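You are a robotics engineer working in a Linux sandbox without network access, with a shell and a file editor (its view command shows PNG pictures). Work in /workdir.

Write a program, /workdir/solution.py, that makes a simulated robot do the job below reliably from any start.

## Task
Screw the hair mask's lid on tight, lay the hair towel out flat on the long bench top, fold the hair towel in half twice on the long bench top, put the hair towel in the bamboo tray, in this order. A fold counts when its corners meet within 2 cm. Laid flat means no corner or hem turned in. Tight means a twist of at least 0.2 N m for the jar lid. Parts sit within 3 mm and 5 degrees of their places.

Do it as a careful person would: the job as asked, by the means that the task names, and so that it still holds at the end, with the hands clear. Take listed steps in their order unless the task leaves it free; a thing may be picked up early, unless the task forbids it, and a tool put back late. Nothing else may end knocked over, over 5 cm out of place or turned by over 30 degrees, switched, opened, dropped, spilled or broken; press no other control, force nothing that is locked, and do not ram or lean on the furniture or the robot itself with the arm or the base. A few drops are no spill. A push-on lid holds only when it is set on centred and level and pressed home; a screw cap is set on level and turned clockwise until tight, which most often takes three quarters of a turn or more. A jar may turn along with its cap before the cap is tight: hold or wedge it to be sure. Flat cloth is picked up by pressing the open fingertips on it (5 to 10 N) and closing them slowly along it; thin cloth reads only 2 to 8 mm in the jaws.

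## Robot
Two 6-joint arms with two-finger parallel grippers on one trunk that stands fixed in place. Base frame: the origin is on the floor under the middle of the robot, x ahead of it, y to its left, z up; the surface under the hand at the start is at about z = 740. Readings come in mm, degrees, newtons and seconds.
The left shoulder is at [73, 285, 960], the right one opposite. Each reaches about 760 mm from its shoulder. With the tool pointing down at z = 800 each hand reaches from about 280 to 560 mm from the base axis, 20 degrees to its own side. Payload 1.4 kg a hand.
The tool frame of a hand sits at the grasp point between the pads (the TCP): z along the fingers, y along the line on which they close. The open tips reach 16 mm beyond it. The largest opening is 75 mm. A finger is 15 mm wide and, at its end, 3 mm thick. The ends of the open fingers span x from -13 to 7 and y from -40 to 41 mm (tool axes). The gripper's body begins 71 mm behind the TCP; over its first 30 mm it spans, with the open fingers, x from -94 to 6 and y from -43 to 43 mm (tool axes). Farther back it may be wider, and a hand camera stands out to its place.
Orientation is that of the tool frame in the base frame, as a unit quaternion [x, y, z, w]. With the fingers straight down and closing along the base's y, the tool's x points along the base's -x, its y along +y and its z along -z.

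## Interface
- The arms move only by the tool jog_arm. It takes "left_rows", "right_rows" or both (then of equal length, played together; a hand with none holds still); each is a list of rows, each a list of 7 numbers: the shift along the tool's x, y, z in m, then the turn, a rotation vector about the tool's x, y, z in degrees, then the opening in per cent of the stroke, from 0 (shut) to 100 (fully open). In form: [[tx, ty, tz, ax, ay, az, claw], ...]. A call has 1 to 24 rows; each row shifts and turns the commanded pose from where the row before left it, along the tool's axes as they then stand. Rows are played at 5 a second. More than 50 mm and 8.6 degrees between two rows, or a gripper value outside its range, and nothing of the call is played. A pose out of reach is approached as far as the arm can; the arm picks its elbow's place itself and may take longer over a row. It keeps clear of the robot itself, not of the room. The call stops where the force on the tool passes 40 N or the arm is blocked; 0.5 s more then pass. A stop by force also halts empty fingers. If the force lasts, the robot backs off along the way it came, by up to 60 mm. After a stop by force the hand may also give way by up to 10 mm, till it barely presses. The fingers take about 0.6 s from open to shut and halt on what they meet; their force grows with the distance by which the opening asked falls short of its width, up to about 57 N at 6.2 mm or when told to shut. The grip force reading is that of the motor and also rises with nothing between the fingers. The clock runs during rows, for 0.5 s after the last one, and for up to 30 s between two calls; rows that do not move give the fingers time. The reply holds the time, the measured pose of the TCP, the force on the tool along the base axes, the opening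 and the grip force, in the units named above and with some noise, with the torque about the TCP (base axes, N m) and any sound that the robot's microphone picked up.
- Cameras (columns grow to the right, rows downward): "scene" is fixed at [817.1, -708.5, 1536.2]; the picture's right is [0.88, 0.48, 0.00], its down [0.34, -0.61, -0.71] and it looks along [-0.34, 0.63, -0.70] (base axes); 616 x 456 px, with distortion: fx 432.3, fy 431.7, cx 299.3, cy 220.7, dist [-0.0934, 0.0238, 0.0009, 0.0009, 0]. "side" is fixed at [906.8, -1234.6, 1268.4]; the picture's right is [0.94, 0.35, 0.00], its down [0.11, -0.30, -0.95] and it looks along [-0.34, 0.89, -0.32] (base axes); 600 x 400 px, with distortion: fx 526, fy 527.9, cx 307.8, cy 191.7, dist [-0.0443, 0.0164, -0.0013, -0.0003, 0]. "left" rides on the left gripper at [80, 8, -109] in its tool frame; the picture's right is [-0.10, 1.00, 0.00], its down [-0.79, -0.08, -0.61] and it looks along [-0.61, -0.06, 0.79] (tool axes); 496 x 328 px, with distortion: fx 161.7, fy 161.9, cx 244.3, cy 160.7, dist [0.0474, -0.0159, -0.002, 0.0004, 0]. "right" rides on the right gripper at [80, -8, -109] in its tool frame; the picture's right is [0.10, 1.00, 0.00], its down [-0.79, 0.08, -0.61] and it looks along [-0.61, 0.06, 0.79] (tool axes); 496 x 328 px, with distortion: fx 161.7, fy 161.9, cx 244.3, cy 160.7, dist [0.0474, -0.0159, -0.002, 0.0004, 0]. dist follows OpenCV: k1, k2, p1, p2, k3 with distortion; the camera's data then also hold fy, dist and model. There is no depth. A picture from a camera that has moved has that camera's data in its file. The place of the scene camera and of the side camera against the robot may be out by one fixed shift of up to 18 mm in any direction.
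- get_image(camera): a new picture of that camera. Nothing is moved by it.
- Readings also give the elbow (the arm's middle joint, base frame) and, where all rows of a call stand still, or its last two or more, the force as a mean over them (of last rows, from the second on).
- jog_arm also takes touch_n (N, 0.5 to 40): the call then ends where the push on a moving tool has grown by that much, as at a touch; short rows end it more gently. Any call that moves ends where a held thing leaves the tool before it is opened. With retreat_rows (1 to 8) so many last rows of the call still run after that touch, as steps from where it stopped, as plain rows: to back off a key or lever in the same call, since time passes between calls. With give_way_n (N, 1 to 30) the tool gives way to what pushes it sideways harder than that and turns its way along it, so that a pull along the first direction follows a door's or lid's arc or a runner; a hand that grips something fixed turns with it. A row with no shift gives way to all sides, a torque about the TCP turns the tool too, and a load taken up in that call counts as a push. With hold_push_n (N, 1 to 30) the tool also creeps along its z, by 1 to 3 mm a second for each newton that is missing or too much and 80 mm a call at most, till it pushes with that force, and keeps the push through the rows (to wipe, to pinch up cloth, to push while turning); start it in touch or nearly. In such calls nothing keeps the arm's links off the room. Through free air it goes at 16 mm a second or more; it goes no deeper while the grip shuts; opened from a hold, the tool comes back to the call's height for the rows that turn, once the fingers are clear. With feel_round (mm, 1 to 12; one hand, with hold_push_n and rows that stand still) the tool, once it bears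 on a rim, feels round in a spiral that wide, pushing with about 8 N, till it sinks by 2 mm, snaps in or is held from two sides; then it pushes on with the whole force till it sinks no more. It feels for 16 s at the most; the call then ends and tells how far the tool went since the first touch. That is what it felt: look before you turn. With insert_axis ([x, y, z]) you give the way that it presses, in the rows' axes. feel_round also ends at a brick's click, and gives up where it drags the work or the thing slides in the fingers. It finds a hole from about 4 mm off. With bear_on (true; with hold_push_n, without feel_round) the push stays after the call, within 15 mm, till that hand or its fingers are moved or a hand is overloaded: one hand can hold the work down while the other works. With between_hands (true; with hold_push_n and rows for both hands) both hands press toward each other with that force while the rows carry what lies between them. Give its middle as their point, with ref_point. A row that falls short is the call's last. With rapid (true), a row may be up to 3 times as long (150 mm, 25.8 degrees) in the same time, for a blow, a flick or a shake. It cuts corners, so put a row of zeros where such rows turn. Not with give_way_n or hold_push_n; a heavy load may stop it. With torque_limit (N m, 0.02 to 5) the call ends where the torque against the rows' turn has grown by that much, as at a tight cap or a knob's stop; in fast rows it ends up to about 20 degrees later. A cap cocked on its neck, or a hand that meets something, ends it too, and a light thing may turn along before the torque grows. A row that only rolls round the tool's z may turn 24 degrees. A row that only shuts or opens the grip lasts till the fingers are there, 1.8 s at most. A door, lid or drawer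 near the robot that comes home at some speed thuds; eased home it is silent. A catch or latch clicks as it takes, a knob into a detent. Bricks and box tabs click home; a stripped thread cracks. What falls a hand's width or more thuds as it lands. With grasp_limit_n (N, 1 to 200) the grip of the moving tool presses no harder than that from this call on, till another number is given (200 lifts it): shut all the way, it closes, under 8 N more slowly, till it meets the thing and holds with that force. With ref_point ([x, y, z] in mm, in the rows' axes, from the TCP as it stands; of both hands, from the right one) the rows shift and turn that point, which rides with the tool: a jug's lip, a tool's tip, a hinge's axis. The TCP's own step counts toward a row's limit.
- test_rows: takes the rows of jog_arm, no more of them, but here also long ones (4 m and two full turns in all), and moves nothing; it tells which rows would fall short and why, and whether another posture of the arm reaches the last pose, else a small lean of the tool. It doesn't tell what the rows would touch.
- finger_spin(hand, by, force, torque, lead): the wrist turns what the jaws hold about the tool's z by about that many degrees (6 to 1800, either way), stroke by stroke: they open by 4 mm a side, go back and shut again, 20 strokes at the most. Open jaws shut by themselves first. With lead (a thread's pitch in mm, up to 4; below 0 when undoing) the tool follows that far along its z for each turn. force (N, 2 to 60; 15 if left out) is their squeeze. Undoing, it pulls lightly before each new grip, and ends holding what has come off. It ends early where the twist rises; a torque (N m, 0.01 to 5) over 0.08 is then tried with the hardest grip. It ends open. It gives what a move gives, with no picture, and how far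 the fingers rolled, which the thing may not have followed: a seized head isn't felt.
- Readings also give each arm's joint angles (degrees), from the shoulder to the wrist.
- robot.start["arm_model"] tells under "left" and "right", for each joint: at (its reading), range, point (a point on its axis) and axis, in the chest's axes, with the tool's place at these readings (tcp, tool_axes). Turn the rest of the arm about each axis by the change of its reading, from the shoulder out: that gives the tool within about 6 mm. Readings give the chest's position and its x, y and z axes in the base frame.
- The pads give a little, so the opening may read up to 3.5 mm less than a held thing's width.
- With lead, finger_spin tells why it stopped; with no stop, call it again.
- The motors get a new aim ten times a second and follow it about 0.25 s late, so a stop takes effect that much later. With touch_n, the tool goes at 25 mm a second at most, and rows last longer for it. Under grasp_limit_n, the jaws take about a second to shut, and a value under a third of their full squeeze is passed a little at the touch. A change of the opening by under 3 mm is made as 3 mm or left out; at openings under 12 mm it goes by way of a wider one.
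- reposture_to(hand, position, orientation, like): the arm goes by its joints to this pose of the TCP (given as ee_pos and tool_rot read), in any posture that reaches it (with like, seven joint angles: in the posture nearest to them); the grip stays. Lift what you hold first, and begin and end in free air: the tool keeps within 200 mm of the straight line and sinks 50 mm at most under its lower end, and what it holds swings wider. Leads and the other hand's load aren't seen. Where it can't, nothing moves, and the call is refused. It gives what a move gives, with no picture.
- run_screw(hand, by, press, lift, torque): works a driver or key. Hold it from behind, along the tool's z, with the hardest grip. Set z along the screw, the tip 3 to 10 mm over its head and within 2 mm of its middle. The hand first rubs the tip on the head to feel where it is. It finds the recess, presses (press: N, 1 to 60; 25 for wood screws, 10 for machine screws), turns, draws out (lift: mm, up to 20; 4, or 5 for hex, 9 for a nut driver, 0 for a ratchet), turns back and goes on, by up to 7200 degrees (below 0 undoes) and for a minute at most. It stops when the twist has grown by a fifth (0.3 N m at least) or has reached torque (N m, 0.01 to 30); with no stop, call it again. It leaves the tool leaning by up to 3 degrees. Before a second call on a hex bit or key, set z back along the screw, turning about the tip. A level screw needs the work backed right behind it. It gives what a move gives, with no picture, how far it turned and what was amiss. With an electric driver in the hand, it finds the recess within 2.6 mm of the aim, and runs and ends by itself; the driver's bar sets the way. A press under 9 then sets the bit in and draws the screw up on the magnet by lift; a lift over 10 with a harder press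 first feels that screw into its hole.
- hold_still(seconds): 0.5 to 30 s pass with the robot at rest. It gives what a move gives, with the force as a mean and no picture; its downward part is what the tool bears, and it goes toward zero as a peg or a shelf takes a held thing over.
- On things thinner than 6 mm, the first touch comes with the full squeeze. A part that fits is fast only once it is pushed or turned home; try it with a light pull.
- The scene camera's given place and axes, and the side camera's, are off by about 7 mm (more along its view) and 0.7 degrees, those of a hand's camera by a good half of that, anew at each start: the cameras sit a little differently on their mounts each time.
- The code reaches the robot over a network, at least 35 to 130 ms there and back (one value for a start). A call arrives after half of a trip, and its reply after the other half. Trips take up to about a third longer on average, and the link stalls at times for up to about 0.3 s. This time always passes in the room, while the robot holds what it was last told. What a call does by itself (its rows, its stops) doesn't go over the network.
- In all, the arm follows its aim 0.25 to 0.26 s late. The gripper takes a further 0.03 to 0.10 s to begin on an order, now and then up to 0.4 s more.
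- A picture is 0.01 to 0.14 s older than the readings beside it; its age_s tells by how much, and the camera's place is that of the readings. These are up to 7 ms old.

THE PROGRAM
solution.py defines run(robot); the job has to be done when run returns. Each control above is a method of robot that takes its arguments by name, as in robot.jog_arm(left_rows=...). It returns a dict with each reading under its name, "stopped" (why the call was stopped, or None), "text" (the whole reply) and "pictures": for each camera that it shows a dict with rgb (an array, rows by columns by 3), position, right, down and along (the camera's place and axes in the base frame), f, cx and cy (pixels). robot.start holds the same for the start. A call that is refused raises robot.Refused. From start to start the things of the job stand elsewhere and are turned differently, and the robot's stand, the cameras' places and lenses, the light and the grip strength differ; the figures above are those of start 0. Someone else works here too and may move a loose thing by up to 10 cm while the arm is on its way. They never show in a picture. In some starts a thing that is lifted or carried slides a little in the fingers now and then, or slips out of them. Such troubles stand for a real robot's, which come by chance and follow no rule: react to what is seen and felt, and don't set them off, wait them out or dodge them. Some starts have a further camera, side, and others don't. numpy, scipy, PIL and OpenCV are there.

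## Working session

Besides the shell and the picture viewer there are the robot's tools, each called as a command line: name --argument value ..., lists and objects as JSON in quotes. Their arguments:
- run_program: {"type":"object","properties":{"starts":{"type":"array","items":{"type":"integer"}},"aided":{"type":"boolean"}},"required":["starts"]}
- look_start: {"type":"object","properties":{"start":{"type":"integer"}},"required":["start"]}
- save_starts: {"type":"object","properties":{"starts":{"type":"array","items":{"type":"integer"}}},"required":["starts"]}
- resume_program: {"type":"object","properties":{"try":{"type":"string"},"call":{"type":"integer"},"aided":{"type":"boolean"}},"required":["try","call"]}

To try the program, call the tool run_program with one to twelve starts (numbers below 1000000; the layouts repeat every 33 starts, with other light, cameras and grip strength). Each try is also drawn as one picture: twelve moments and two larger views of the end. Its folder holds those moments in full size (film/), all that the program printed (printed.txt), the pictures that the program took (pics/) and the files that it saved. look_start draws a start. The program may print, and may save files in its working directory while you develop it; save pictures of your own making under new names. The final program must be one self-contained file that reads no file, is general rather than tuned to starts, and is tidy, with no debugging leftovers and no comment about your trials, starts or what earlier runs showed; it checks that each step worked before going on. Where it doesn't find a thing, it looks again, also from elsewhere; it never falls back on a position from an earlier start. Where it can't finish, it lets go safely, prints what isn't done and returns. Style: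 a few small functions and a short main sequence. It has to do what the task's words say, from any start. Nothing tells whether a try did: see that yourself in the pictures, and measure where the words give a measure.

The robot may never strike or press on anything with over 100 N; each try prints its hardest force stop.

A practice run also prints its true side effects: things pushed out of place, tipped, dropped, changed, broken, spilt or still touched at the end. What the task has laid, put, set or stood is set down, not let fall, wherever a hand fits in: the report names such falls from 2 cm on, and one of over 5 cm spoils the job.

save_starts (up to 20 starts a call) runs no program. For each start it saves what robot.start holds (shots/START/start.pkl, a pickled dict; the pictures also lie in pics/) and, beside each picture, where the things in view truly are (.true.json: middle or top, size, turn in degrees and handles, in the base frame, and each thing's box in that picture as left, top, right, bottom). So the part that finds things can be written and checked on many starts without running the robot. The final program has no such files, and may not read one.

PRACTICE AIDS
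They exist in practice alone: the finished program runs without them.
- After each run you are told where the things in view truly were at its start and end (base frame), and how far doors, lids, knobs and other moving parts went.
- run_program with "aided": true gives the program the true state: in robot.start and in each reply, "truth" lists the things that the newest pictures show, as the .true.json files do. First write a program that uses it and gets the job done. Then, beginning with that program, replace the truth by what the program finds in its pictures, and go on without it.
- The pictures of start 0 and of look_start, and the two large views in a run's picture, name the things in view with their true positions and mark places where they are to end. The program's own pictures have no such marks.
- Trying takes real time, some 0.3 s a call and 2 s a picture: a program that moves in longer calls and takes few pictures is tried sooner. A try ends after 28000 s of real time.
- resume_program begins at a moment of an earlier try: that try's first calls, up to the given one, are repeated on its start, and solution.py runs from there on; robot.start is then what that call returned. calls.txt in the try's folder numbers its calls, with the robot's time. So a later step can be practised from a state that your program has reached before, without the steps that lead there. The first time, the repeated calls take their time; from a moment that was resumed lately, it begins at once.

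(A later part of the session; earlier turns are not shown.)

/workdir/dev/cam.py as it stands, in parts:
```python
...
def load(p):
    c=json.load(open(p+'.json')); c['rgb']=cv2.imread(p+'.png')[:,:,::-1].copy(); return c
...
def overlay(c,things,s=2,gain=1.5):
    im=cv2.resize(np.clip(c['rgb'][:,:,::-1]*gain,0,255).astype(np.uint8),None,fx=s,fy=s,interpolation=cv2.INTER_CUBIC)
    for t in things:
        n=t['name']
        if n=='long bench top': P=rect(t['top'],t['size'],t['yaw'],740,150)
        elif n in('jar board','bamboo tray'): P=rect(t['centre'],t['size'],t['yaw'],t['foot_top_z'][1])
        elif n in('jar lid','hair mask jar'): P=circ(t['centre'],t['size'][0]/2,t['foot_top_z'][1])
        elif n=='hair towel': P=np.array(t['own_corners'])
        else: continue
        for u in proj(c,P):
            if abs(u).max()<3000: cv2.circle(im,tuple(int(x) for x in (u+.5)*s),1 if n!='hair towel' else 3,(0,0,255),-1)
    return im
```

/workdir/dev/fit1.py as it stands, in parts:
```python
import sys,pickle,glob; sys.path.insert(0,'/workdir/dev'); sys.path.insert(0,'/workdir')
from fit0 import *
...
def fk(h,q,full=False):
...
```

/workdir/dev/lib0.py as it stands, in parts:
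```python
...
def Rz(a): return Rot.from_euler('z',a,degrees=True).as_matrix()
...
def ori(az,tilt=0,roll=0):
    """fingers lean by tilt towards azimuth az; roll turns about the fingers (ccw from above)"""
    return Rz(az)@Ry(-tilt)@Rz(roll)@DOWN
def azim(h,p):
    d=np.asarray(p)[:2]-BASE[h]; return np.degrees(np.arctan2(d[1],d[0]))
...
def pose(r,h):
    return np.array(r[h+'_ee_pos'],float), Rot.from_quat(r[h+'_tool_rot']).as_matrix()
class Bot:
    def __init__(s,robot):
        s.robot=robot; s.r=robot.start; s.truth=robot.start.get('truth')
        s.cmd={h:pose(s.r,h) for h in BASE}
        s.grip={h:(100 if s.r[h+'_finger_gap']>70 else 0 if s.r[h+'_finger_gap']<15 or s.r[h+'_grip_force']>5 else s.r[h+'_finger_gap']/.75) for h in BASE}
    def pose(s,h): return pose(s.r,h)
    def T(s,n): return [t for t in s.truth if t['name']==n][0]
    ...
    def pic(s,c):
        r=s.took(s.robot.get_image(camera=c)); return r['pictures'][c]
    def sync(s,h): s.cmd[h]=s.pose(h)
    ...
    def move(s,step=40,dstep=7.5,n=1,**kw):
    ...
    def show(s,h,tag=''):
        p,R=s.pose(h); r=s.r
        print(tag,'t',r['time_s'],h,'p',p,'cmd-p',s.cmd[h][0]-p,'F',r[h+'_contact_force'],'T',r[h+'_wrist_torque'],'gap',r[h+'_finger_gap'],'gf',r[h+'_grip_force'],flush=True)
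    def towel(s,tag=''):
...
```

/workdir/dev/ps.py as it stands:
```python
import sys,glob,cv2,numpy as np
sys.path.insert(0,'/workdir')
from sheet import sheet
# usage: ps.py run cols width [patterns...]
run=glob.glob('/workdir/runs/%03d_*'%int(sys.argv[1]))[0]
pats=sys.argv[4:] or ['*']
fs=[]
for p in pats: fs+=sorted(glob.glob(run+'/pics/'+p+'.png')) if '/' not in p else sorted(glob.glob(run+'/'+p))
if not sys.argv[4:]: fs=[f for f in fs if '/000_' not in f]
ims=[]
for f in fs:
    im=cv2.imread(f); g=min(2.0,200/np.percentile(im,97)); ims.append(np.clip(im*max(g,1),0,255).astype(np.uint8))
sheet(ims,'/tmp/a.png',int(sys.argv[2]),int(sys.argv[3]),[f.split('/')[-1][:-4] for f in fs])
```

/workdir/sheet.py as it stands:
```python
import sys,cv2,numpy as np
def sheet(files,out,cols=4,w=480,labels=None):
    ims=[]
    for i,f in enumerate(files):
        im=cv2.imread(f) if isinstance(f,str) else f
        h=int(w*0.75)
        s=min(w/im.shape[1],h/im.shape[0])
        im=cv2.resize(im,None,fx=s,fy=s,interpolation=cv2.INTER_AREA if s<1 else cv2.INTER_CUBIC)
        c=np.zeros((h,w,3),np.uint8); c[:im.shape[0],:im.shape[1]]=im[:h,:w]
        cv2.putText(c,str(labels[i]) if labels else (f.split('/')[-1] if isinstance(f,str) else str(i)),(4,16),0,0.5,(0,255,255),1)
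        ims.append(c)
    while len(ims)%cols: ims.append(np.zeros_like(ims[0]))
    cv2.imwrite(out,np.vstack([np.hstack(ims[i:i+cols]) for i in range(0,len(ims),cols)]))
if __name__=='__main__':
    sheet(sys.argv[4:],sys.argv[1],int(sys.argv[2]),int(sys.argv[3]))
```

View /tmp/a.png

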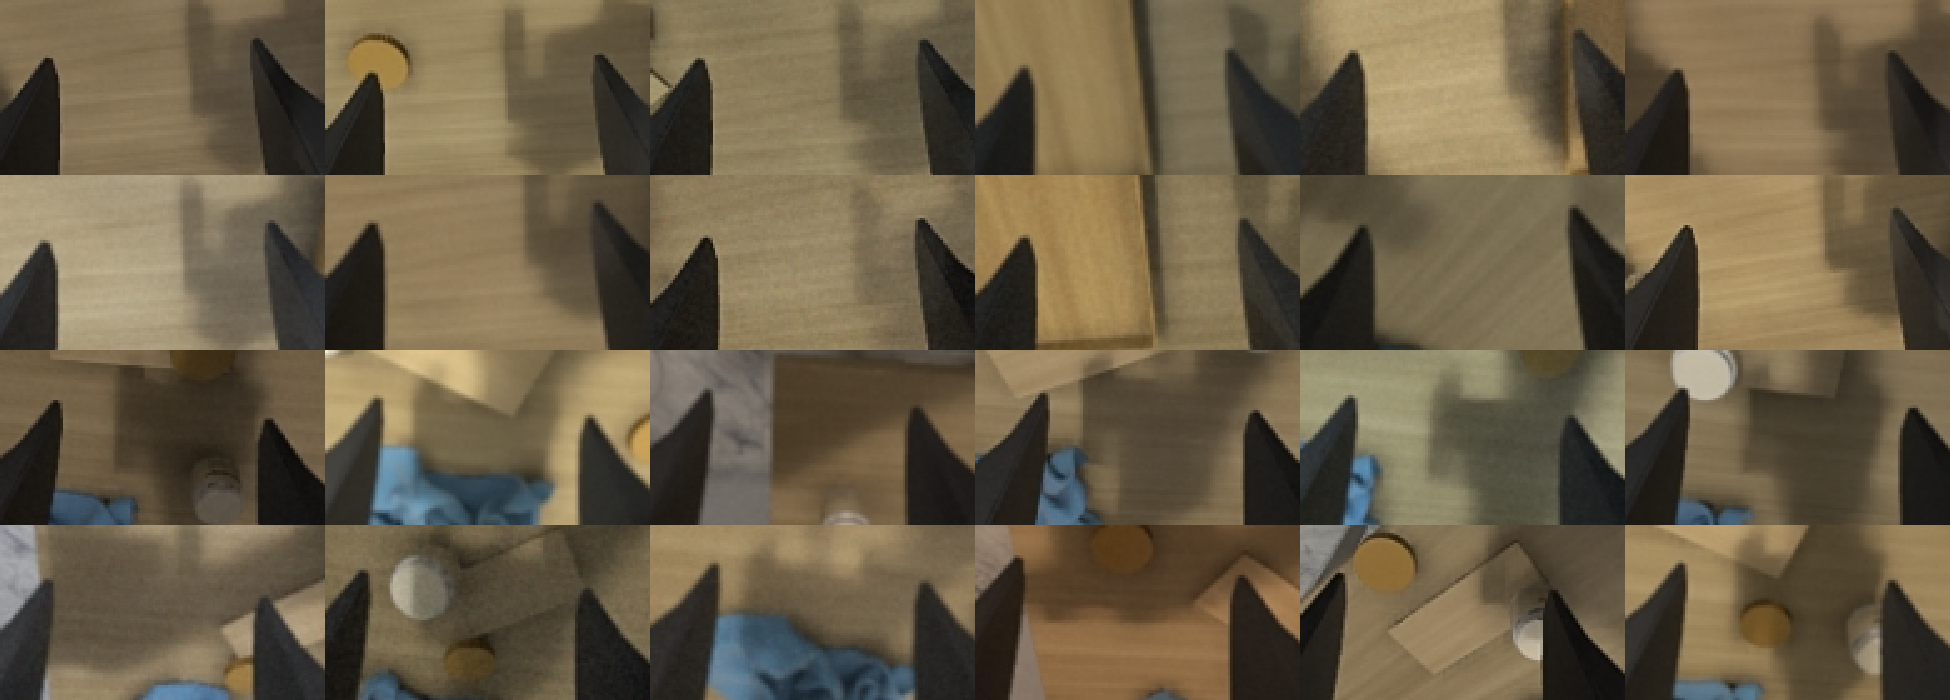

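```bash
cd /workdir; cat >> dev/lib0.py <<'E'
    def settle(s,h,p,tol=1.5,n=4):
        for i in range(n):
            e=np.array(p)-s.pose(h)[0]
            if np.linalg.norm(e)<tol: break
            s.move(**{h:(s.cmd[h][0]+e,)},n=2)
def startno(): return int(os.getcwd().split('start')[-1].split('_')[0])
E
cat > solution.py <<'E'
import sys; sys.path.insert(0,'/workdir/dev')
from lib0 import *
def run(robot):
    b=Bot(robot); h='right'; no=startno()
    def st(tag):
        L,J=b.T('jar lid'),b.T('hair mask jar'); p,R=b.pose(h); r=b.r
        print(tag,'p',p,'lag',b.cmd[h][0]-p,'L-J',np.subtract(L['centre'],J['centre']),'J',J['centre'],'yaw',L['yaw'],J['yaw'],'tilt',L['tilt'],J['tilt'],'Fz',r[h+'_contact_force'][2],'Tz',r[h+'_wrist_torque'][2],'gap',r[h+'_finger_gap'],r.get('sound',''),flush=True)
    L=np.array(b.T('jar lid')['centre']); J=np.array(b.T('hair mask jar')['centre'])
    b.move(left=([300,300,1000],ori(0,0)),right=([L[0],L[1],880],ori(azim(h,L),0,0)))
    b.move(right=([L[0],L[1],L[2]+45],)); b.settle(h,L+[0,0,45]); b.pic(h); st('hover')
    b.move(right=(b.cmd[h][0]-[0,0,50],),step=8); st('down'); b.pic(h)
    b.move(right=(None,None,0),n=3); st('grip')
    b.move(right=([L[0],L[1],850],),step=20); st('up'); b.pic(h)
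    R=ori(azim(h,J),0,100)
    b.move(right=([J[0],J[1],850],R)); st('over')
    off={3:0,11:0,20:2,22:4,24:0,25:0}[no]
    for i in range(4):
        e=np.array(b.T('hair mask jar')['centre'])+[off,0,28+7+8]-b.T('jar lid')['centre']
        b.move(right=(b.cmd[h][0]+e*(.8 if i==0 else 1),),step=15,n=2); st('servo')
    b.pic(h); b.pic('scene')
    b.move(right=(b.cmd[h][0]-[0,0,22],),step=4); st('set'); b.pic(h)
    F={3:8,11:20,20:8,22:8,24:30,25:3}[no]
    for s in range(3):
        for i in range(5):
            r=b.move(right=(None,Rz(-40)@b.cmd[h][1]),dstep=14,hold_push_n=F); st('turn')
        b.sync(h)
        b.move(right=(None,None,100),n=2); st('open')
        p=b.pose(h)[0]
        b.move(right=(p+[0,0,40],R),dstep=20); b.move(right=(p,),step=10); b.settle(h,p); b.pic(h); st('back')
        b.move(right=(None,None,0),n=3); st('grip')
    print(b.r['text'][-300:])
    b.move(right=(None,None,100),n=2); b.move(right=(p+[0,0,80],)); b.pic(h); st('end')
E
```

```text
(no output)
```

run_program --starts '[3,11,22]' --aided true

```text
start 3: the program crashed; ended at 26 s after 25 calls; force stops 0; side effects: none; picture: runs/007_start3/film.png
truly, at the start (base frame, mm): hair mask jar middle [333.0, -232.0, 768.0], turned -173.0 degrees; jar lid middle [247.0, -340.0, 747.0], turned -29.0 degrees; hair towel middle [598.0, -459.0, 761.0], its own corners [[525.0, -367.0, 743.0], [652.0, -364.0, 743.0], [662.0, -381.0, 766.0], [574.0, -570.0, 750.0]], 29% lying open; long bench top top [635.0, 35.0, 740.0], turned -90.0 degrees; towel basket top [429.0, 182.0, 745.0], turned -92.0 degrees; jar board middle [376.0, -378.0, 744.0], turned -66.0 degrees; bamboo tray middle [429.0, 182.0, 755.0], turned -92.0 degrees
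truly, at the end (base frame, mm): hair mask jar middle [342.0, -218.0, 768.0], turned 99.0 degrees; jar lid middle [342.0, -218.0, 796.0], turned -102.0 degrees; hair towel middle [598.0, -459.0, 761.0], its own corners [[525.0, -367.0, 743.0], [652.0, -364.0, 743.0], [662.0, -381.0, 766.0], [574.0, -570.0, 750.0]], 29% lying open; long bench top top [635.0, 35.0, 740.0], turned -90.0 degrees; towel basket top [429.0, 182.0, 745.0], turned -92.0 degrees; jar board middle [376.0, -378.0, 744.0], turned -66.0 degrees; bamboo tray middle [429.0, 182.0, 755.0], turned -92.0 degrees
g [ -1.3   1.7 -17.2] L-J [ 3. -1. 55.] J [333.0, -232.0, 768.0] yaw 98.0 -173.0 tilt 3 0 Fz 2.1 Tz 0.02 gap 57.0 
servo p [ 334.3 -228.1  821.9] lag [ -1.9   1.1 -16.7] L-J [ 1.  1. 43.] J [333.0, -232.0, 768.0] yaw 98.0 -173.0 tilt 3 0 Fz 2.2 Tz 0.05 gap 57.0 
servo p [ 332.2 -228.6  820.4] lag [ -0.8   0.6 -15.2] L-J [-1.  1. 41.] J [333.0, -232.0, 768.0] yaw 98.0 -173.0 tilt 3 0 Fz 1.9 Tz 0.01 gap 57.0 
servo p [ 332.6 -229.5  820.2] lag [ -0.2   0.5 -13. ] L-J [-1.  1. 41.] J [333.0, -232.0, 768.0] yaw 98.0 -173.0 tilt 3 0 Fz -0.8 Tz -0.02 gap 57.0 
set p [ 333.4 -229.2  808.8] lag [ -1.    0.2 -23.6] L-J [ 0. -1. 30.] J [333.0, -231.0, 768.0] yaw 98.0 -173.0 tilt 3 0 Fz 9.0 Tz 0.0 gap 57.0 
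turn p [ 334.1 -230.7  808.3] lag [0. 0. 0.] L-J [-1.  0. 29.] J [333.0, -233.0, 769.0] yaw 59.0 -177.0 tilt 2 2 Fz 7.7 Tz 0.08 gap 57.0 
turn p [ 333.2 -232.8  807.1] lag [0. 0. 0.] L-J [ 0.  0. 28.] J [330.0, -235.0, 769.0] yaw 19.0 170.0 tilt 1 1 Fz 7.5 Tz 0.1 gap 57.0 
turn p [ 332.5 -226.7  805.6] lag [0. 0. 0.] L-J [ 1. -1. 28.] J [328.0, -224.0, 769.0] yaw -21.0 137.0 tilt 2 2 Fz 9.6 Tz 0.09 gap 57.0 
turn p [ 338.6 -224.6  804.6] lag [0. 0. 0.] L-J [ 1. -1. 29.] J [336.0, -219.0, 769.0] yaw -61.0 113.0 tilt 3 3 Fz 8.6 Tz 0.06 gap 57.0 
turn p [ 341.4 -223.   802.7] lag [0. 0. 0.] L-J [ 0. -1. 28.] J [341.0, -217.0, 768.0] yaw -102.0 99.0 tilt 1 1 Fz 10.2 Tz 0.1 gap 57.0 
open p [ 334.4 -227.4  793.8] lag [7.  4.4 8.9] L-J [ 0.  0. 28.] J [342.0, -218.0, 768.0] yaw -102.0 99.0 tilt 0 0 Fz 3.2 Tz 0.05 gap 74.9 
  WARN margin right -52.30951198062485
Traceback (most recent call last):
  File "solution.py", line 29, in run
    b.move(right=(p+[0,0,40],R),dstep=20); b.move(right=(p,),step=10); b.settle(h,p); b.pic(h); st('back')
    ~~~~~~^^^^^^^^^^^^^^^^^^^^^^^^^^^^^^^
  File "/workdir/dev/lib0.py", line 86, in move
    return s.play(paths,**kw)
           ~~~~~~^^^^^^^^^^^^
  File "/workdir/dev/lib0.py", line 61, in play
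    r=s.took(s.robot.jog_arm(**a,**kw))
             ~~~~~~~~~~~~~~~^^^^^^^^^^
Refused: row 1 steps farther than a row can; nothing moved

start 11: the program crashed; ended at 41 s after 41 calls; force stops 0; side effects: none; picture: runs/007_start11/film.png
truly, at the start (base frame, mm): hair mask jar middle [474.0, -156.0, 768.0], turned -115.0 degrees; jar lid middle [480.0, -275.0, 747.0], turned 86.0 degrees; hair towel middle [653.0, -370.0, 760.0], its own corners [[598.0, -269.0, 743.0], [722.0, -289.0, 743.0], [768.0, -333.0, 756.0], [550.0, -402.0, 745.0]], 28% lying open; long bench top top [635.0, 135.0, 740.0], turned -90.0 degrees; towel basket top [463.0, 317.0, 745.0], turned -100.0 degrees; jar board middle [354.0, -330.0, 744.0], turned -111.0 degrees; bamboo tray middle [463.0, 317.0, 755.0], turned -100.0 degrees
truly, at the end (base frame, mm): hair mask jar middle [479.0, -145.0, 768.0], turned -138.0 degrees; jar lid middle [479.0, -145.0, 795.0], turned 2.0 degrees; hair towel middle [653.0, -370.0, 760.0], its own corners [[598.0, -269.0, 743.0], [722.0, -289.0, 743.0], [768.0, -333.0, 756.0], [550.0, -402.0, 745.0]], 28% lying open; long bench top top [635.0, 135.0, 740.0], turned -90.0 degrees; towel basket top [463.0, 317.0, 745.0], turned -100.0 degrees; jar board middle [354.0, -330.0, 744.0], turned -111.0 degrees; bamboo tray middle [463.0, 317.0, 755.0], turned -100.0 degrees
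0, 768.0] yaw 3.0 -137.0 tilt 0 0 Fz 21.9 Tz 0.12 gap 56.3 
open p [ 471.7 -151.1  757.5] lag [ 6.3  5.1 43.9] L-J [ 0.  0. 27.] J [477.0, -145.0, 768.0] yaw 3.0 -137.0 tilt 0 0 Fz 5.4 Tz -0.07 gap 74.8 
  WARN margin right -52.105605895316415
back p [ 473.4 -138.9  757.5] lag [ -5.8 -50.2   7.6] L-J [ 0.  0. 27.] J [477.0, -145.0, 768.0] yaw 3.0 -137.0 tilt 0 0 Fz 21.7 Tz -0.16 gap 73.9 
grip p [ 481.9 -140.1  756.1] lag [-14.3 -49.    9. ] L-J [ 1.  0. 28.] J [482.0, -146.0, 769.0] yaw 2.0 -138.0 tilt 3 3 Fz 20.3 Tz -0.12 gap 55.2 
turn p [ 482.  -140.1  756.1] lag [0. 0. 0.] L-J [ 1.  0. 28.] J [482.0, -146.0, 769.0] yaw 2.0 -138.0 tilt 3 3 Fz 20.1 Tz -0.19 gap 55.2 
  WARN margin right -40.52558262631041
turn p [ 482.  -140.1  756.1] lag [0. 0. 0.] L-J [ 1.  0. 28.] J [482.0, -146.0, 769.0] yaw 2.0 -138.0 tilt 3 3 Fz 20.7 Tz -0.2 gap 55.2 
  WARN margin right -40.52558262631041
turn p [ 482.  -140.1  756.1] lag [0. 0. 0.] L-J [ 1.  0. 28.] J [482.0, -146.0, 769.0] yaw 2.0 -138.0 tilt 3 3 Fz 20.1 Tz -0.18 gap 55.2 
  WARN margin right -40.52558262631041
turn p [ 482.  -140.1  756.1] lag [0. 0. 0.] L-J [ 1.  0. 28.] J [482.0, -146.0, 769.0] yaw 2.0 -138.0 tilt 3 3 Fz 19.6 Tz -0.17 gap 55.2 
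  WARN margin right -40.52558262631041
turn p [ 482.  -140.1  756.1] lag [0. 0. 0.] L-J [ 1.  0. 28.] J [482.0, -146.0, 769.0] yaw 2.0 -138.0 tilt 3 3 Fz 20.5 Tz -0.14 gap 55.2 
open p [ 473.8 -139.   757.7] lag [ 8.2 -1.1 -1.6] L-J [ 0.  0. 27.] J [479.0, -145.0, 768.0] yaw 2.0 -138.0 tilt 0 0 Fz 22.6 Tz -0.13 gap 73.9 
  WARN margin right -60.65765949482051
Traceback (most recent call last):
  File "solution.py", line 29, in run
    b.move(right=(p+[0,0,40],R),dstep=20); b.move(right=(p,),step=10); b.settle(h,p); b.pic(h); st('back')
    ~~~~~~^^^^^^^^^^^^^^^^^^^^^^^^^^^^^^^
  File "/workdir/dev/lib0.py", line 86, in move
    return s.play(paths,**kw)
           ~~~~~~^^^^^^^^^^^^
  File "/workdir/dev/lib0.py", line 61, in play
    r=s.took(s.robot.jog_arm(**a,**kw))
             ~~~~~~~~~~~~~~~^^^^^^^^^^
Refused: row 1 steps farther than a row can; nothing moved

start 22: the program crashed; ended at 27 s after 23 calls; force stops 0; side effects: none; picture: runs/007_start22/film.png
truly, at the start (base frame, mm): hair mask jar middle [339.0, -205.0, 768.0], turned 48.0 degrees; jar lid middle [280.0, -573.0, 747.0], turned 13.0 degrees; hair towel middle [517.0, -473.0, 760.0], its own corners [[457.0, -374.0, 743.0], [579.0, -375.0, 743.0], [578.0, -400.0, 764.0], [404.0, -544.0, 764.0]], 29% lying open; long bench top top [585.0, -15.0, 740.0], turned -90.0 degrees; towel basket top [387.0, 171.0, 745.0], turned -96.0 degrees; jar board middle [303.0, -418.0, 744.0], turned -65.0 degrees; bamboo tray middle [387.0, 171.0, 755.0], turned -96.0 degrees
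truly, at the end (base frame, mm): hair mask jar middle [339.0, -205.0, 768.0], turned 48.0 degrees; jar lid middle [274.0, -579.0, 747.0], turned 12.0 degrees; hair towel middle [517.0, -473.0, 760.0], its own corners [[457.0, -374.0, 743.0], [579.0, -375.0, 743.0], [578.0, -400.0, 764.0], [404.0, -544.0, 764.0]], 29% lying open; long bench top top [585.0, -15.0, 740.0], turned -90.0 degrees; towel basket top [387.0, 171.0, 745.0], turned -96.0 degrees; bamboo tray middle [387.0, 171.0, 755.0], turned -96.0 degrees
9 -574.6  767.9] lag [ -1.1   4.1 -29.8] L-J [ -59. -368.  -21.] J [339.0, -205.0, 768.0] yaw 13.0 48.0 tilt 0 0 Fz 17.1 Tz 0.01 gap 74.8 
grip p [ 280.9 -574.7  769.8] lag [ -3.1   4.2 -31.7] L-J [ -65. -375.  -21.] J [339.0, -205.0, 768.0] yaw 12.0 48.0 tilt 1 0 Fz 16.7 Tz 0.0 gap 0.0 
up p [ 278.1 -570.6  844.5] lag [ 1.9 -2.4  5.5] L-J [ -65. -374.  -21.] J [339.0, -205.0, 768.0] yaw 12.0 48.0 tilt 0 0 Fz -3.3 Tz -0.02 gap 0.0 
over p [ 337.8 -207.6  850.7] lag [ 1.2  2.6 -0.7] L-J [ -65. -374.  -21.] J [339.0, -205.0, 768.0] yaw 12.0 48.0 tilt 0 0 Fz 1.4 Tz -0.01 gap 0.0 
  WARN margin right -99
servo p [410.8  86.7 903.1] lag [-16.6   7.5  -1.9] L-J [ -65. -374.  -21.] J [339.0, -205.0, 768.0] yaw 12.0 48.0 tilt 0 0 Fz -6.8 Tz 0.01 gap 0.0 
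  WARN margin right -99
servo p [417.5  99.9 899.7] lag [ 45.7 368.3  65.5] L-J [ -65. -374.  -21.] J [339.0, -205.0, 768.0] yaw 12.0 48.0 tilt 0 0 Fz -5.1 Tz 0.04 gap 0.0 
  WARN margin right -99
servo p [417.6 103.  899.5] lag [114.6 739.2 129.7] L-J [ -65. -374.  -21.] J [339.0, -205.0, 768.0] yaw 12.0 48.0 tilt 0 0 Fz -4.6 Tz -0.01 gap 0.0 
  WARN margin right -99
servo p [419.  109.4 899.5] lag [ 182.2 1106.8  193.7] L-J [ -65. -374.  -21.] J [339.0, -205.0, 768.0] yaw 12.0 48.0 tilt 0 0 Fz -2.6 Tz 0.04 gap 0.0 
  WARN margin right -99
set p [390.4  71.5 864.6] lag [ 210.8 1144.7  206.6] L-J [ -65. -374.  -21.] J [339.0, -205.0, 768.0] yaw 12.0 48.0 tilt 0 0 Fz -0.2 Tz 0.01 gap 0.0 
  WARN margin right -99
turn p [416.1 110.  873.2] lag [0. 0. 0.] L-J [ -65. -374.  -21.] J [339.0, -205.0, 768.0] yaw 12.0 48.0 tilt 0 0 Fz -2.8 Tz 0.03 gap 0.0 
  WARN margin right -99
Traceback (most recent call last):
  File "solution.py", line 25, in run
    r=b.move(right=(None,Rz(-40)@b.cmd[h][1]),dstep=14,hold_push_n=F); st('turn')
  File "/workdir/dev/lib0.py", line 86, in move
    return s.play(paths,**kw)
           ~~~~~~^^^^^^^^^^^^
  File "/workdir/dev/lib0.py", line 61, in play
    r=s.took(s.robot.jog_arm(**a,**kw))
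             ~~~~~~~~~~~~~~~^^^^^^^^^^
Refused: row 1 steps farther than a row can; nothing moved
```

```bash
cd /workdir; head -16 runs/007_start11/printed.txt | cut -c1-170; python3 dev/ps.py 7 3 496 '../007_start11/pics/0[0-2]?_right.png' '../007_start11/pics/0[0-2][1-9]_scene.png'; ls runs/007_start11/pics | grep png | tr '\n' ' '
```

```text
hover p [ 480.4 -275.4  791. ] lag [-1.  -2.5 -2.8] L-J [   6. -119.  -21.] J [474.0, -156.0, 768.0] yaw 86.0 -115.0 tilt 0 0 Fz 0.9 Tz 0.01 gap 75.0 
down p [ 482.5 -275.3  754.9] lag [ -3.1  -2.6 -16.7] L-J [   6. -119.  -21.] J [474.0, -156.0, 768.0] yaw 86.0 -115.0 tilt 0 0 Fz 7.4 Tz -0.01 gap 75.0 
grip p [ 482.7 -275.   755. ] lag [ -3.3  -2.9 -16.8] L-J [   6. -118.  -21.] J [474.0, -156.0, 768.0] yaw 86.0 -115.0 tilt 0 0 Fz 5.4 Tz -0.01 gap 56.3 
up p [ 477.1 -273.7  840.4] lag [ 2.9 -1.3  9.6] L-J [   1. -119.   63.] J [474.0, -156.0, 768.0] yaw 86.0 -115.0 tilt 2 0 Fz -2.4 Tz 0.04 gap 56.3 
over p [ 474.2 -158.5  845. ] lag [-0.2  2.5  5. ] L-J [ 2. -8. 67.] J [474.0, -156.0, 768.0] yaw -159.0 -115.0 tilt 2 0 Fz -1.8 Tz 0.0 gap 56.3 
servo p [ 474.5 -150.4  836. ] lag [-2.1  0.8 -5.2] L-J [ 3.  1. 59.] J [474.0, -156.0, 768.0] yaw -158.0 -115.0 tilt 0 0 Fz 0.5 Tz 0.04 gap 56.3 
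servo p [ 471.4 -150.5  821.4] lag [-2.  -0.1 -6.6] L-J [ 0.  1. 45.] J [474.0, -156.0, 768.0] yaw -158.0 -115.0 tilt 0 0 Fz 1.0 Tz 0.01 gap 56.3 
servo p [ 471.2 -150.7  819.1] lag [-1.8 -0.9 -6.3] L-J [-1.  1. 42.] J [474.0, -156.0, 768.0] yaw -158.0 -115.0 tilt 0 0 Fz 1.0 Tz 0.01 gap 56.3 
servo p [ 470.5 -151.5  818. ] lag [-0.1 -1.1 -4.2] L-J [-1.  0. 41.] J [474.0, -156.0, 768.0] yaw -158.0 -115.0 tilt 0 0 Fz 0.2 Tz 0.0 gap 56.3 
set p [ 472.7 -151.1  805.4] lag [ -2.3  -1.5 -13.6] L-J [ 0.  0. 29.] J [474.0, -155.0, 768.0] yaw -158.0 -115.0 tilt 1 0 Fz 5.7 Tz 0.02 gap 56.3 
turn p [ 472.9 -151.2  804.3] lag [0. 0. 0.] L-J [ 0.  0. 28.] J [473.0, -155.0, 769.0] yaw 163.0 -117.0 tilt 2 2 Fz 10.0 Tz 0.09 gap 56.3 
turn p [ 474.7 -151.2  803.1] lag [0. 0. 0.] L-J [-1.  1. 28.] J [474.0, -155.0, 769.0] yaw 123.0 -118.0 tilt 2 2 Fz 12.5 Tz 0.05 gap 56.3 
turn p [ 476.1 -152.3  802.9] lag [0. 0. 0.] L-J [ 0.  0. 28.] J [474.0, -155.0, 768.0] yaw 83.0 -118.0 tilt 1 1 Fz 17.6 Tz 0.11 gap 56.3 
turn p [ 475.8 -153.9  802.1] lag [0. 0. 0.] L-J [ 0.  0. 28.] J [474.0, -155.0, 768.0] yaw 43.0 -118.0 tilt 1 1 Fz 18.7 Tz 0.06 gap 56.3 
turn p [ 478.  -146.   801.4] lag [0. 0. 0.] L-J [ 0.  0. 27.] J [477.0, -145.0, 768.0] yaw 3.0 -137.0 tilt 0 0 Fz 21.9 Tz 0.12 gap 56.3 
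open p [ 471.7 -151.1  757.5] lag [ 6.3  5.1 43.9] L-J [ 0.  0. 27.] J [477.0, -145.0, 768.0] yaw 3.0 -137.0 tilt 0 0 Fz 5.4 Tz -0.07 gap 74.8 
000_left.png 000_right.png 000_scene.png 000_side.png 007_right.png 009_right.png 013_right.png 020_right.png 021_scene.png 023_right.png 038_right.png 
```

View /tmp/a.png

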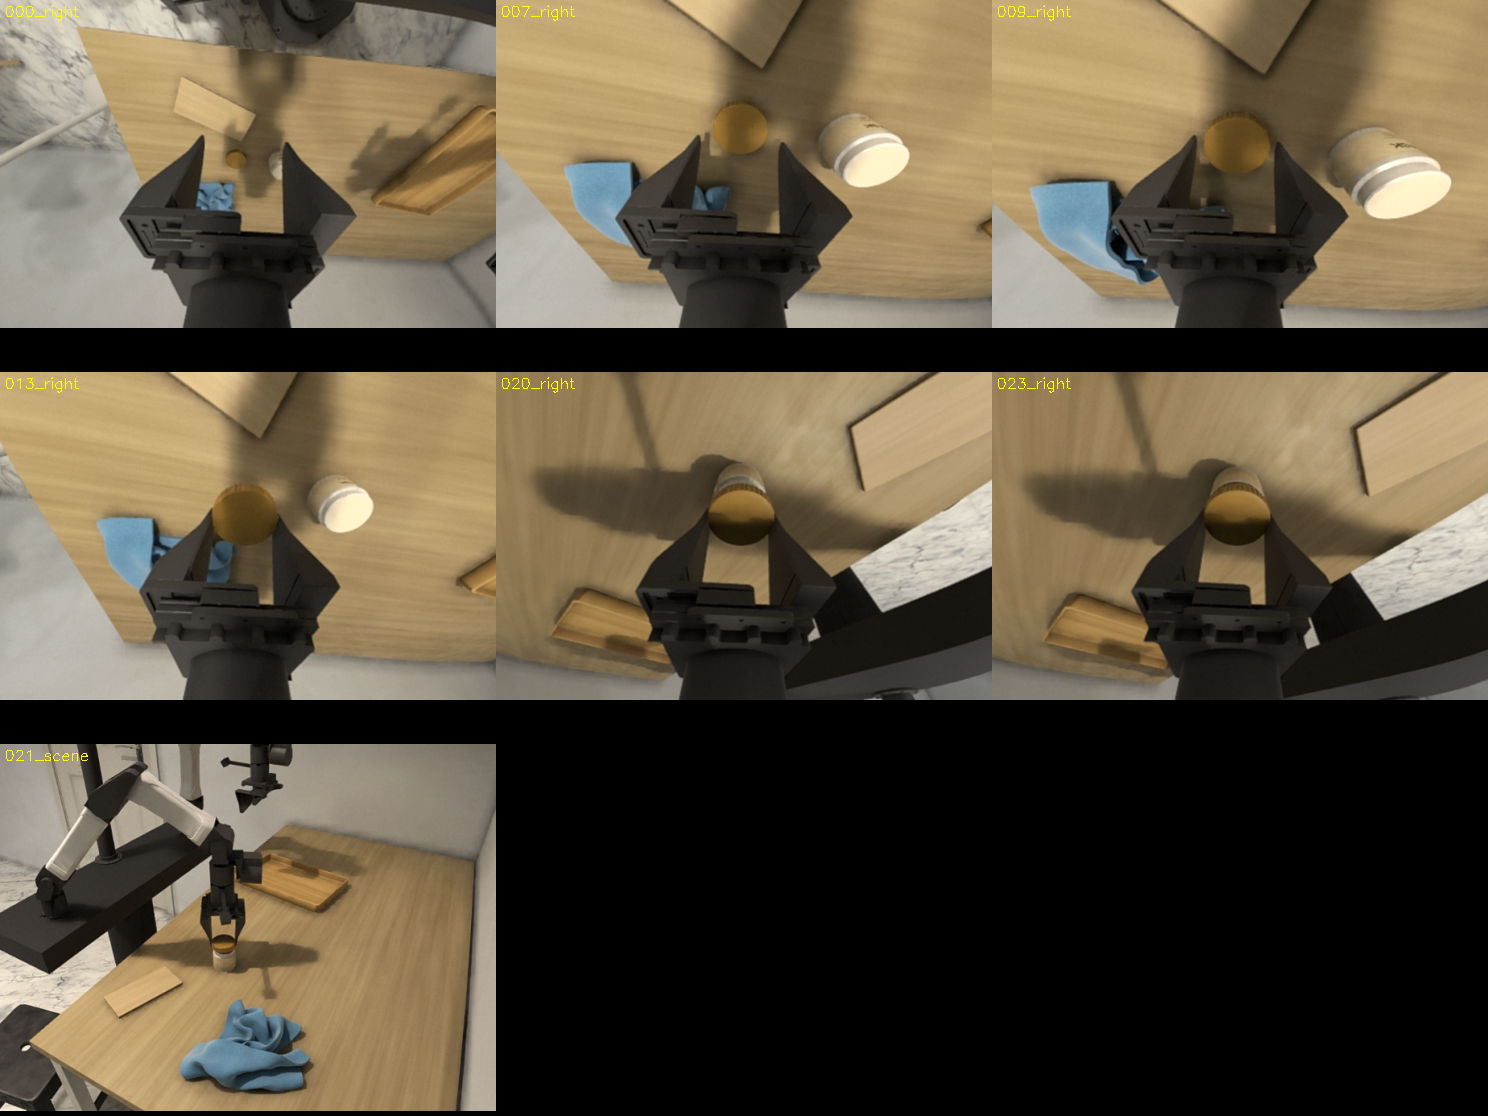

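```bash
cd /workdir; cat > solution.py <<'E'
import sys; sys.path.insert(0,'/workdir/dev')
from fit1 import *
def run(robot):
    b=Bot(robot); log=[]; rng=np.random.default_rng(startno())
    def rec(tag):
        log.append(dict(tag=tag,cmd={h:b.cmd[h] for h in BASE},r={k:v for k,v in b.r.items() if k not in('pictures','truth','text')}))
    b.move(left=([300,280,950],ori(0,0)),right=([300,-280,950],ori(0,0)))
    for i in range(14):
        g={}
        for h,s in(('left',1),('right',-1)):
            p=np.array([rng.uniform(330,560),s*rng.uniform(200,380),rng.uniform(860,930)])
            g[h]=(p,ori(azim(h,p),rng.uniform(0,12)+max(0,np.linalg.norm(p[:2]-BASE[h])-380)/4,rng.uniform(-50,50)))
        b.move(**g); rec('big')
        b.move(**{h:(None,) for h in BASE}); rec('wait')
        b.move(**{h:(b.cmd[h][0]+rng.uniform(-12,12,3),) for h in BASE}); rec('small')
    b.move(left=([300,280,950],ori(0,0)),right=([400,-60,900],ori(30,0,0),0))
    for z in [780,760,750,740,725,710,725,740,750,760,780]:
        b.move(right=([400,-60,z],),step=15); rec('press')
    b.move(right=([400,-130,950],ori(0,0,0),100))
    b.move(left=([400,100,950],ori(-60,45,0),100)); b.pic('left')
    b.move(right=([400,-130,950],ori(0,0,90),100)); b.pic('left'); rec('shape')
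    b.move(right=([400,-130,950],ori(0,0,0),0)); b.pic('left'); rec('shape')
    pickle.dump(log,open('log.pkl','wb'))
E
```

```text
(no output)
```

run_program --starts '[2,16]'

```text
start 2: the program ran to its end; ended at 76 s after 62 calls; force stops 0; side effects: none; picture: runs/008_start2/film.png
truly, at the start (base frame, mm): hair mask jar middle [467.0, -472.0, 768.0], turned 24.0 degrees; jar lid middle [330.0, -193.0, 751.0], turned 50.0 degrees; hair towel middle [649.0, -374.0, 758.0], its own corners [[646.0, -244.0, 744.0], [747.0, -314.0, 743.0], [782.0, -440.0, 744.0], [572.0, -449.0, 743.0]], 35% lying open; long bench top top [685.0, 135.0, 740.0], turned -90.0 degrees; towel basket top [484.0, 337.0, 745.0], turned -78.0 degrees; jar board middle [422.0, -263.0, 744.0], turned -58.0 degrees
truly, at the end (base frame, mm): hair mask jar middle [467.0, -472.0, 768.0], turned 24.0 degrees; jar lid middle [330.0, -193.0, 751.0], turned 50.0 degrees; hair towel middle [649.0, -374.0, 758.0], its own corners [[646.0, -244.0, 744.0], [747.0, -314.0, 743.0], [782.0, -440.0, 744.0], [572.0, -449.0, 743.0]], 35% lying open; long bench top top [685.0, 135.0, 740.0], turned -90.0 degrees; towel basket top [484.0, 337.0, 745.0], turned -78.0 degrees; jar board middle [422.0, -263.0, 744.0], turned -58.0 degrees; bamboo tray middle [484.0, 337.0, 755.0], turned -78.0 degrees

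start 16: the program ran to its end; ended at 79 s after 62 calls; force stops 0; side effects: none; picture: runs/008_start16/film.png
truly, at the start (base frame, mm): hair mask jar middle [324.0, -215.0, 776.0], turned -84.0 degrees; jar lid middle [287.0, -338.0, 747.0], turned 126.0 degrees; hair towel middle [622.0, -379.0, 759.0], its own corners [[589.0, -262.0, 743.0], [706.0, -302.0, 743.0], [692.0, -330.0, 752.0], [570.0, -474.0, 744.0]], 31% lying open; long bench top top [635.0, 135.0, 740.0], turned -90.0 degrees; towel basket top [448.0, 279.0, 745.0], turned -83.0 degrees; jar board middle [344.0, -296.0, 744.0], turned -58.0 degrees; bamboo tray middle [448.0, 279.0, 755.0], turned -83.0 degrees
truly, at the end (base frame, mm): hair mask jar middle [324.0, -215.0, 776.0], turned -84.0 degrees; jar lid middle [287.0, -338.0, 747.0], turned 126.0 degrees; hair towel middle [622.0, -379.0, 759.0], its own corners [[589.0, -262.0, 743.0], [706.0, -302.0, 743.0], [692.0, -330.0, 752.0], [570.0, -474.0, 744.0]], 31% lying open; long bench top top [635.0, 135.0, 740.0], turned -90.0 degrees; towel basket top [448.0, 279.0, 745.0], turned -83.0 degrees; jar board middle [344.0, -296.0, 744.0], turned -58.0 degrees; bamboo tray middle [448.0, 279.0, 755.0], turned -83.0 degrees
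```

```bash
cd /workdir; cat > dev/stiff.py <<'E'
import sys; sys.path.insert(0,'/workdir/dev')
from fit1 import *
np.set_printoptions(precision=2)
def jac(h,q):
    p,R=fk(h,q); J=np.zeros((6,6))
    for j in range(6):
        d=np.zeros(6); d[j]=1e-3; p1,R1=fk(h,q+d)
        J[:,j]=np.r_[(p1-p)/1000,Rot.from_matrix(R1@R.T).as_rotvec()]/np.radians(1e-3)
    return J
for f in sorted(glob.glob('runs/008*/log.pkl')):
    L=pickle.load(open(f,'rb'))
    for h in BASE:
        Q=np.array([ik(h,*pose(l['r'],h)) for l in L]); C=np.array([ik(h,*l['cmd'][h]) for l in L]); D=C-Q
        T=np.array([jac(h,q).T@np.r_[l['r'][h+'_contact_force'],l['r'][h+'_wrist_torque']] for q,l in zip(Q,L)])
        tag=np.array([l['tag'] for l in L]); dq=np.vstack([np.zeros(6),np.diff(Q,axis=0)])
        print(f[5:17],h,'K',-(T*np.radians(D)).sum(0)/(np.radians(D)**2).sum(0))
        for t in ['big','wait']:
            i=np.where(tag==t)[0][1:]; s=np.sign(dq[i-(t=='wait')])
            A=[np.polyfit(s[:,j],D[i,j],1) for j in range(6)]
            print('  ',t,'fric',np.array(A)[:,0],'bias',np.array(A)[:,1],'sd',np.array([np.std(D[i,j]-np.polyval(A[j],s[:,j])) for j in range(6)]))
        if h=='right' and 'start2' in f:
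            for l,d,t in zip(L,D,T):
                if l['tag']=='press': print('    ',l['cmd'][h][0][2],l['r'][h+'_ee_pos'],l['r'][h+'_contact_force'],d,t)
E
python3 dev/stiff.py; python3 dev/ps.py 8 3 660 '../008_start2/pics/0[1-9]*_left.png' '../008_start16/pics/0[1-9]*_left.png'
```

```text
008_start16/ left K [ 17.15 -13.53  99.66 -26.43   0.45   2.88]
   big fric [ 0.25  0.67  0.52  0.23 -0.04  0.26] bias [-0.11  0.18 -0.06 -0.06 -0.   -0.04] sd [0.1  0.24 0.24 0.24 0.32 0.24]
   wait fric [ 0.26  0.68  0.49  0.2  -0.02  0.27] bias [-0.11  0.2  -0.1  -0.01 -0.03 -0.04] sd [0.1  0.23 0.25 0.23 0.35 0.25]
008_start16/ right K [ 16.41  42.68 102.64  20.56  -3.3    2.62]
   big fric [0.16 0.59 0.23 0.14 0.08 0.34] bias [-0.2  -0.03  0.15 -0.21 -0.08  0.13] sd [0.19 0.33 0.37 0.12 0.2  0.22]
   wait fric [0.16 0.54 0.21 0.16 0.12 0.33] bias [-0.19 -0.05  0.16 -0.23 -0.13  0.14] sd [0.2  0.29 0.34 0.12 0.2  0.21]
008_start2/l left K [ 38.39  -9.32 102.71   3.12  11.13   7.24]
   big fric [0.21 0.5  0.2  0.29 0.05 0.36] bias [ 0.07 -0.   -0.31  0.08 -0.07 -0.17] sd [0.07 0.27 0.35 0.14 0.18 0.14]
   wait fric [0.21 0.49 0.16 0.25 0.04 0.37] bias [ 0.07 -0.02 -0.27  0.07 -0.07 -0.18] sd [0.05 0.27 0.32 0.15 0.22 0.16]
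008_start2/l right K [48.8  46.86 90.31 16.14  3.43  4.69]
   big fric [0.17 0.52 0.42 0.31 0.13 0.38] bias [-0.05 -0.13 -0.08  0.02  0.14  0.06] sd [0.05 0.23 0.19 0.24 0.23 0.13]
   wait fric [0.16 0.53 0.4  0.29 0.14 0.39] bias [-0.03 -0.14 -0.06  0.    0.09  0.06] sd [0.06 0.22 0.18 0.22 0.22 0.14]
     780.0 [403.0, -58.7, 785.2] [-3.9, -2.6, 2.5] [-0.02  0.44  0.57 -0.36  0.23 -0.11] [ 0.1  -0.11  1.18  1.3  -0.01  0.06]
     760.0 [403.0, -58.5, 765.1] [-1.4, -1.9, 1.7] [-0.04  0.47  0.5  -0.32  0.23 -0.09] [-0.27 -0.24  0.47  0.61 -0.13  0.08]
     750.0 [403.3, -58.4, 756.7] [-0.2, 0.5, 3.6] [-0.03  0.62  0.63 -0.6   0.23 -0.1 ] [ 0.24 -1.54 -0.78  0.05  0.1  -0.  ]
     740.0 [402.7, -57.6, 756.4] [1.6, 0.9, 4.9] [-0.15  1.77  0.85 -1.97  0.23 -0.01] [-0.03 -2.28 -1.5  -0.19 -0.05  0.05]
     725.0 [402.9, -58.3, 755.6] [-7.1, -3.7, 13.0] [-0.05  3.49  1.09 -4.04  0.19 -0.08] [ 0.41 -3.56  0.46  2.47  0.2  -0.05]
     710.0 [403.1, -58.2, 754.8] [-6.1, -2.7, 17.4] [-0.07  5.17  1.39 -6.17  0.26 -0.06] [ 0.55 -5.58 -0.82  2.34  0.22 -0.03]
     725.0 [403.2, -58.1, 755.7] [-0.5, -0.1, 12.6] [-0.07  3.27  1.51 -4.39  0.26 -0.06] [ 0.15 -4.84 -2.03  0.75  0.04  0.06]
     740.0 [403.3, -58.4, 756.3] [2.0, 2.7, 6.6] [-0.04  1.5   1.31 -2.42  0.26 -0.09] [ 0.47 -3.24 -2.28 -0.44  0.12 -0.03]
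     750.0 [403.4, -58.4, 757.0] [5.4, 5.3, 1.4] [-0.02  0.38  1.13 -1.11  0.26  0.  ] [ 0.49 -2.02 -2.84 -1.68  0.16 -0.11]
     760.0 [403.1, -59.0, 757.7] [7.8, 6.0, -2.1] [ 0.02 -0.65  0.75  0.19  0.22 -0.15] [ 0.18 -1.12 -3.06 -2.42  0.05 -0.06]
     780.0 [396.5, -62.4, 771.6] [0.6, -0.9, -3.0] [-0.08 -1.2  -0.04 -0.03  0.15 -0.18] [-0.44  1.11  0.48 -0.21 -0.2   0.06]
```

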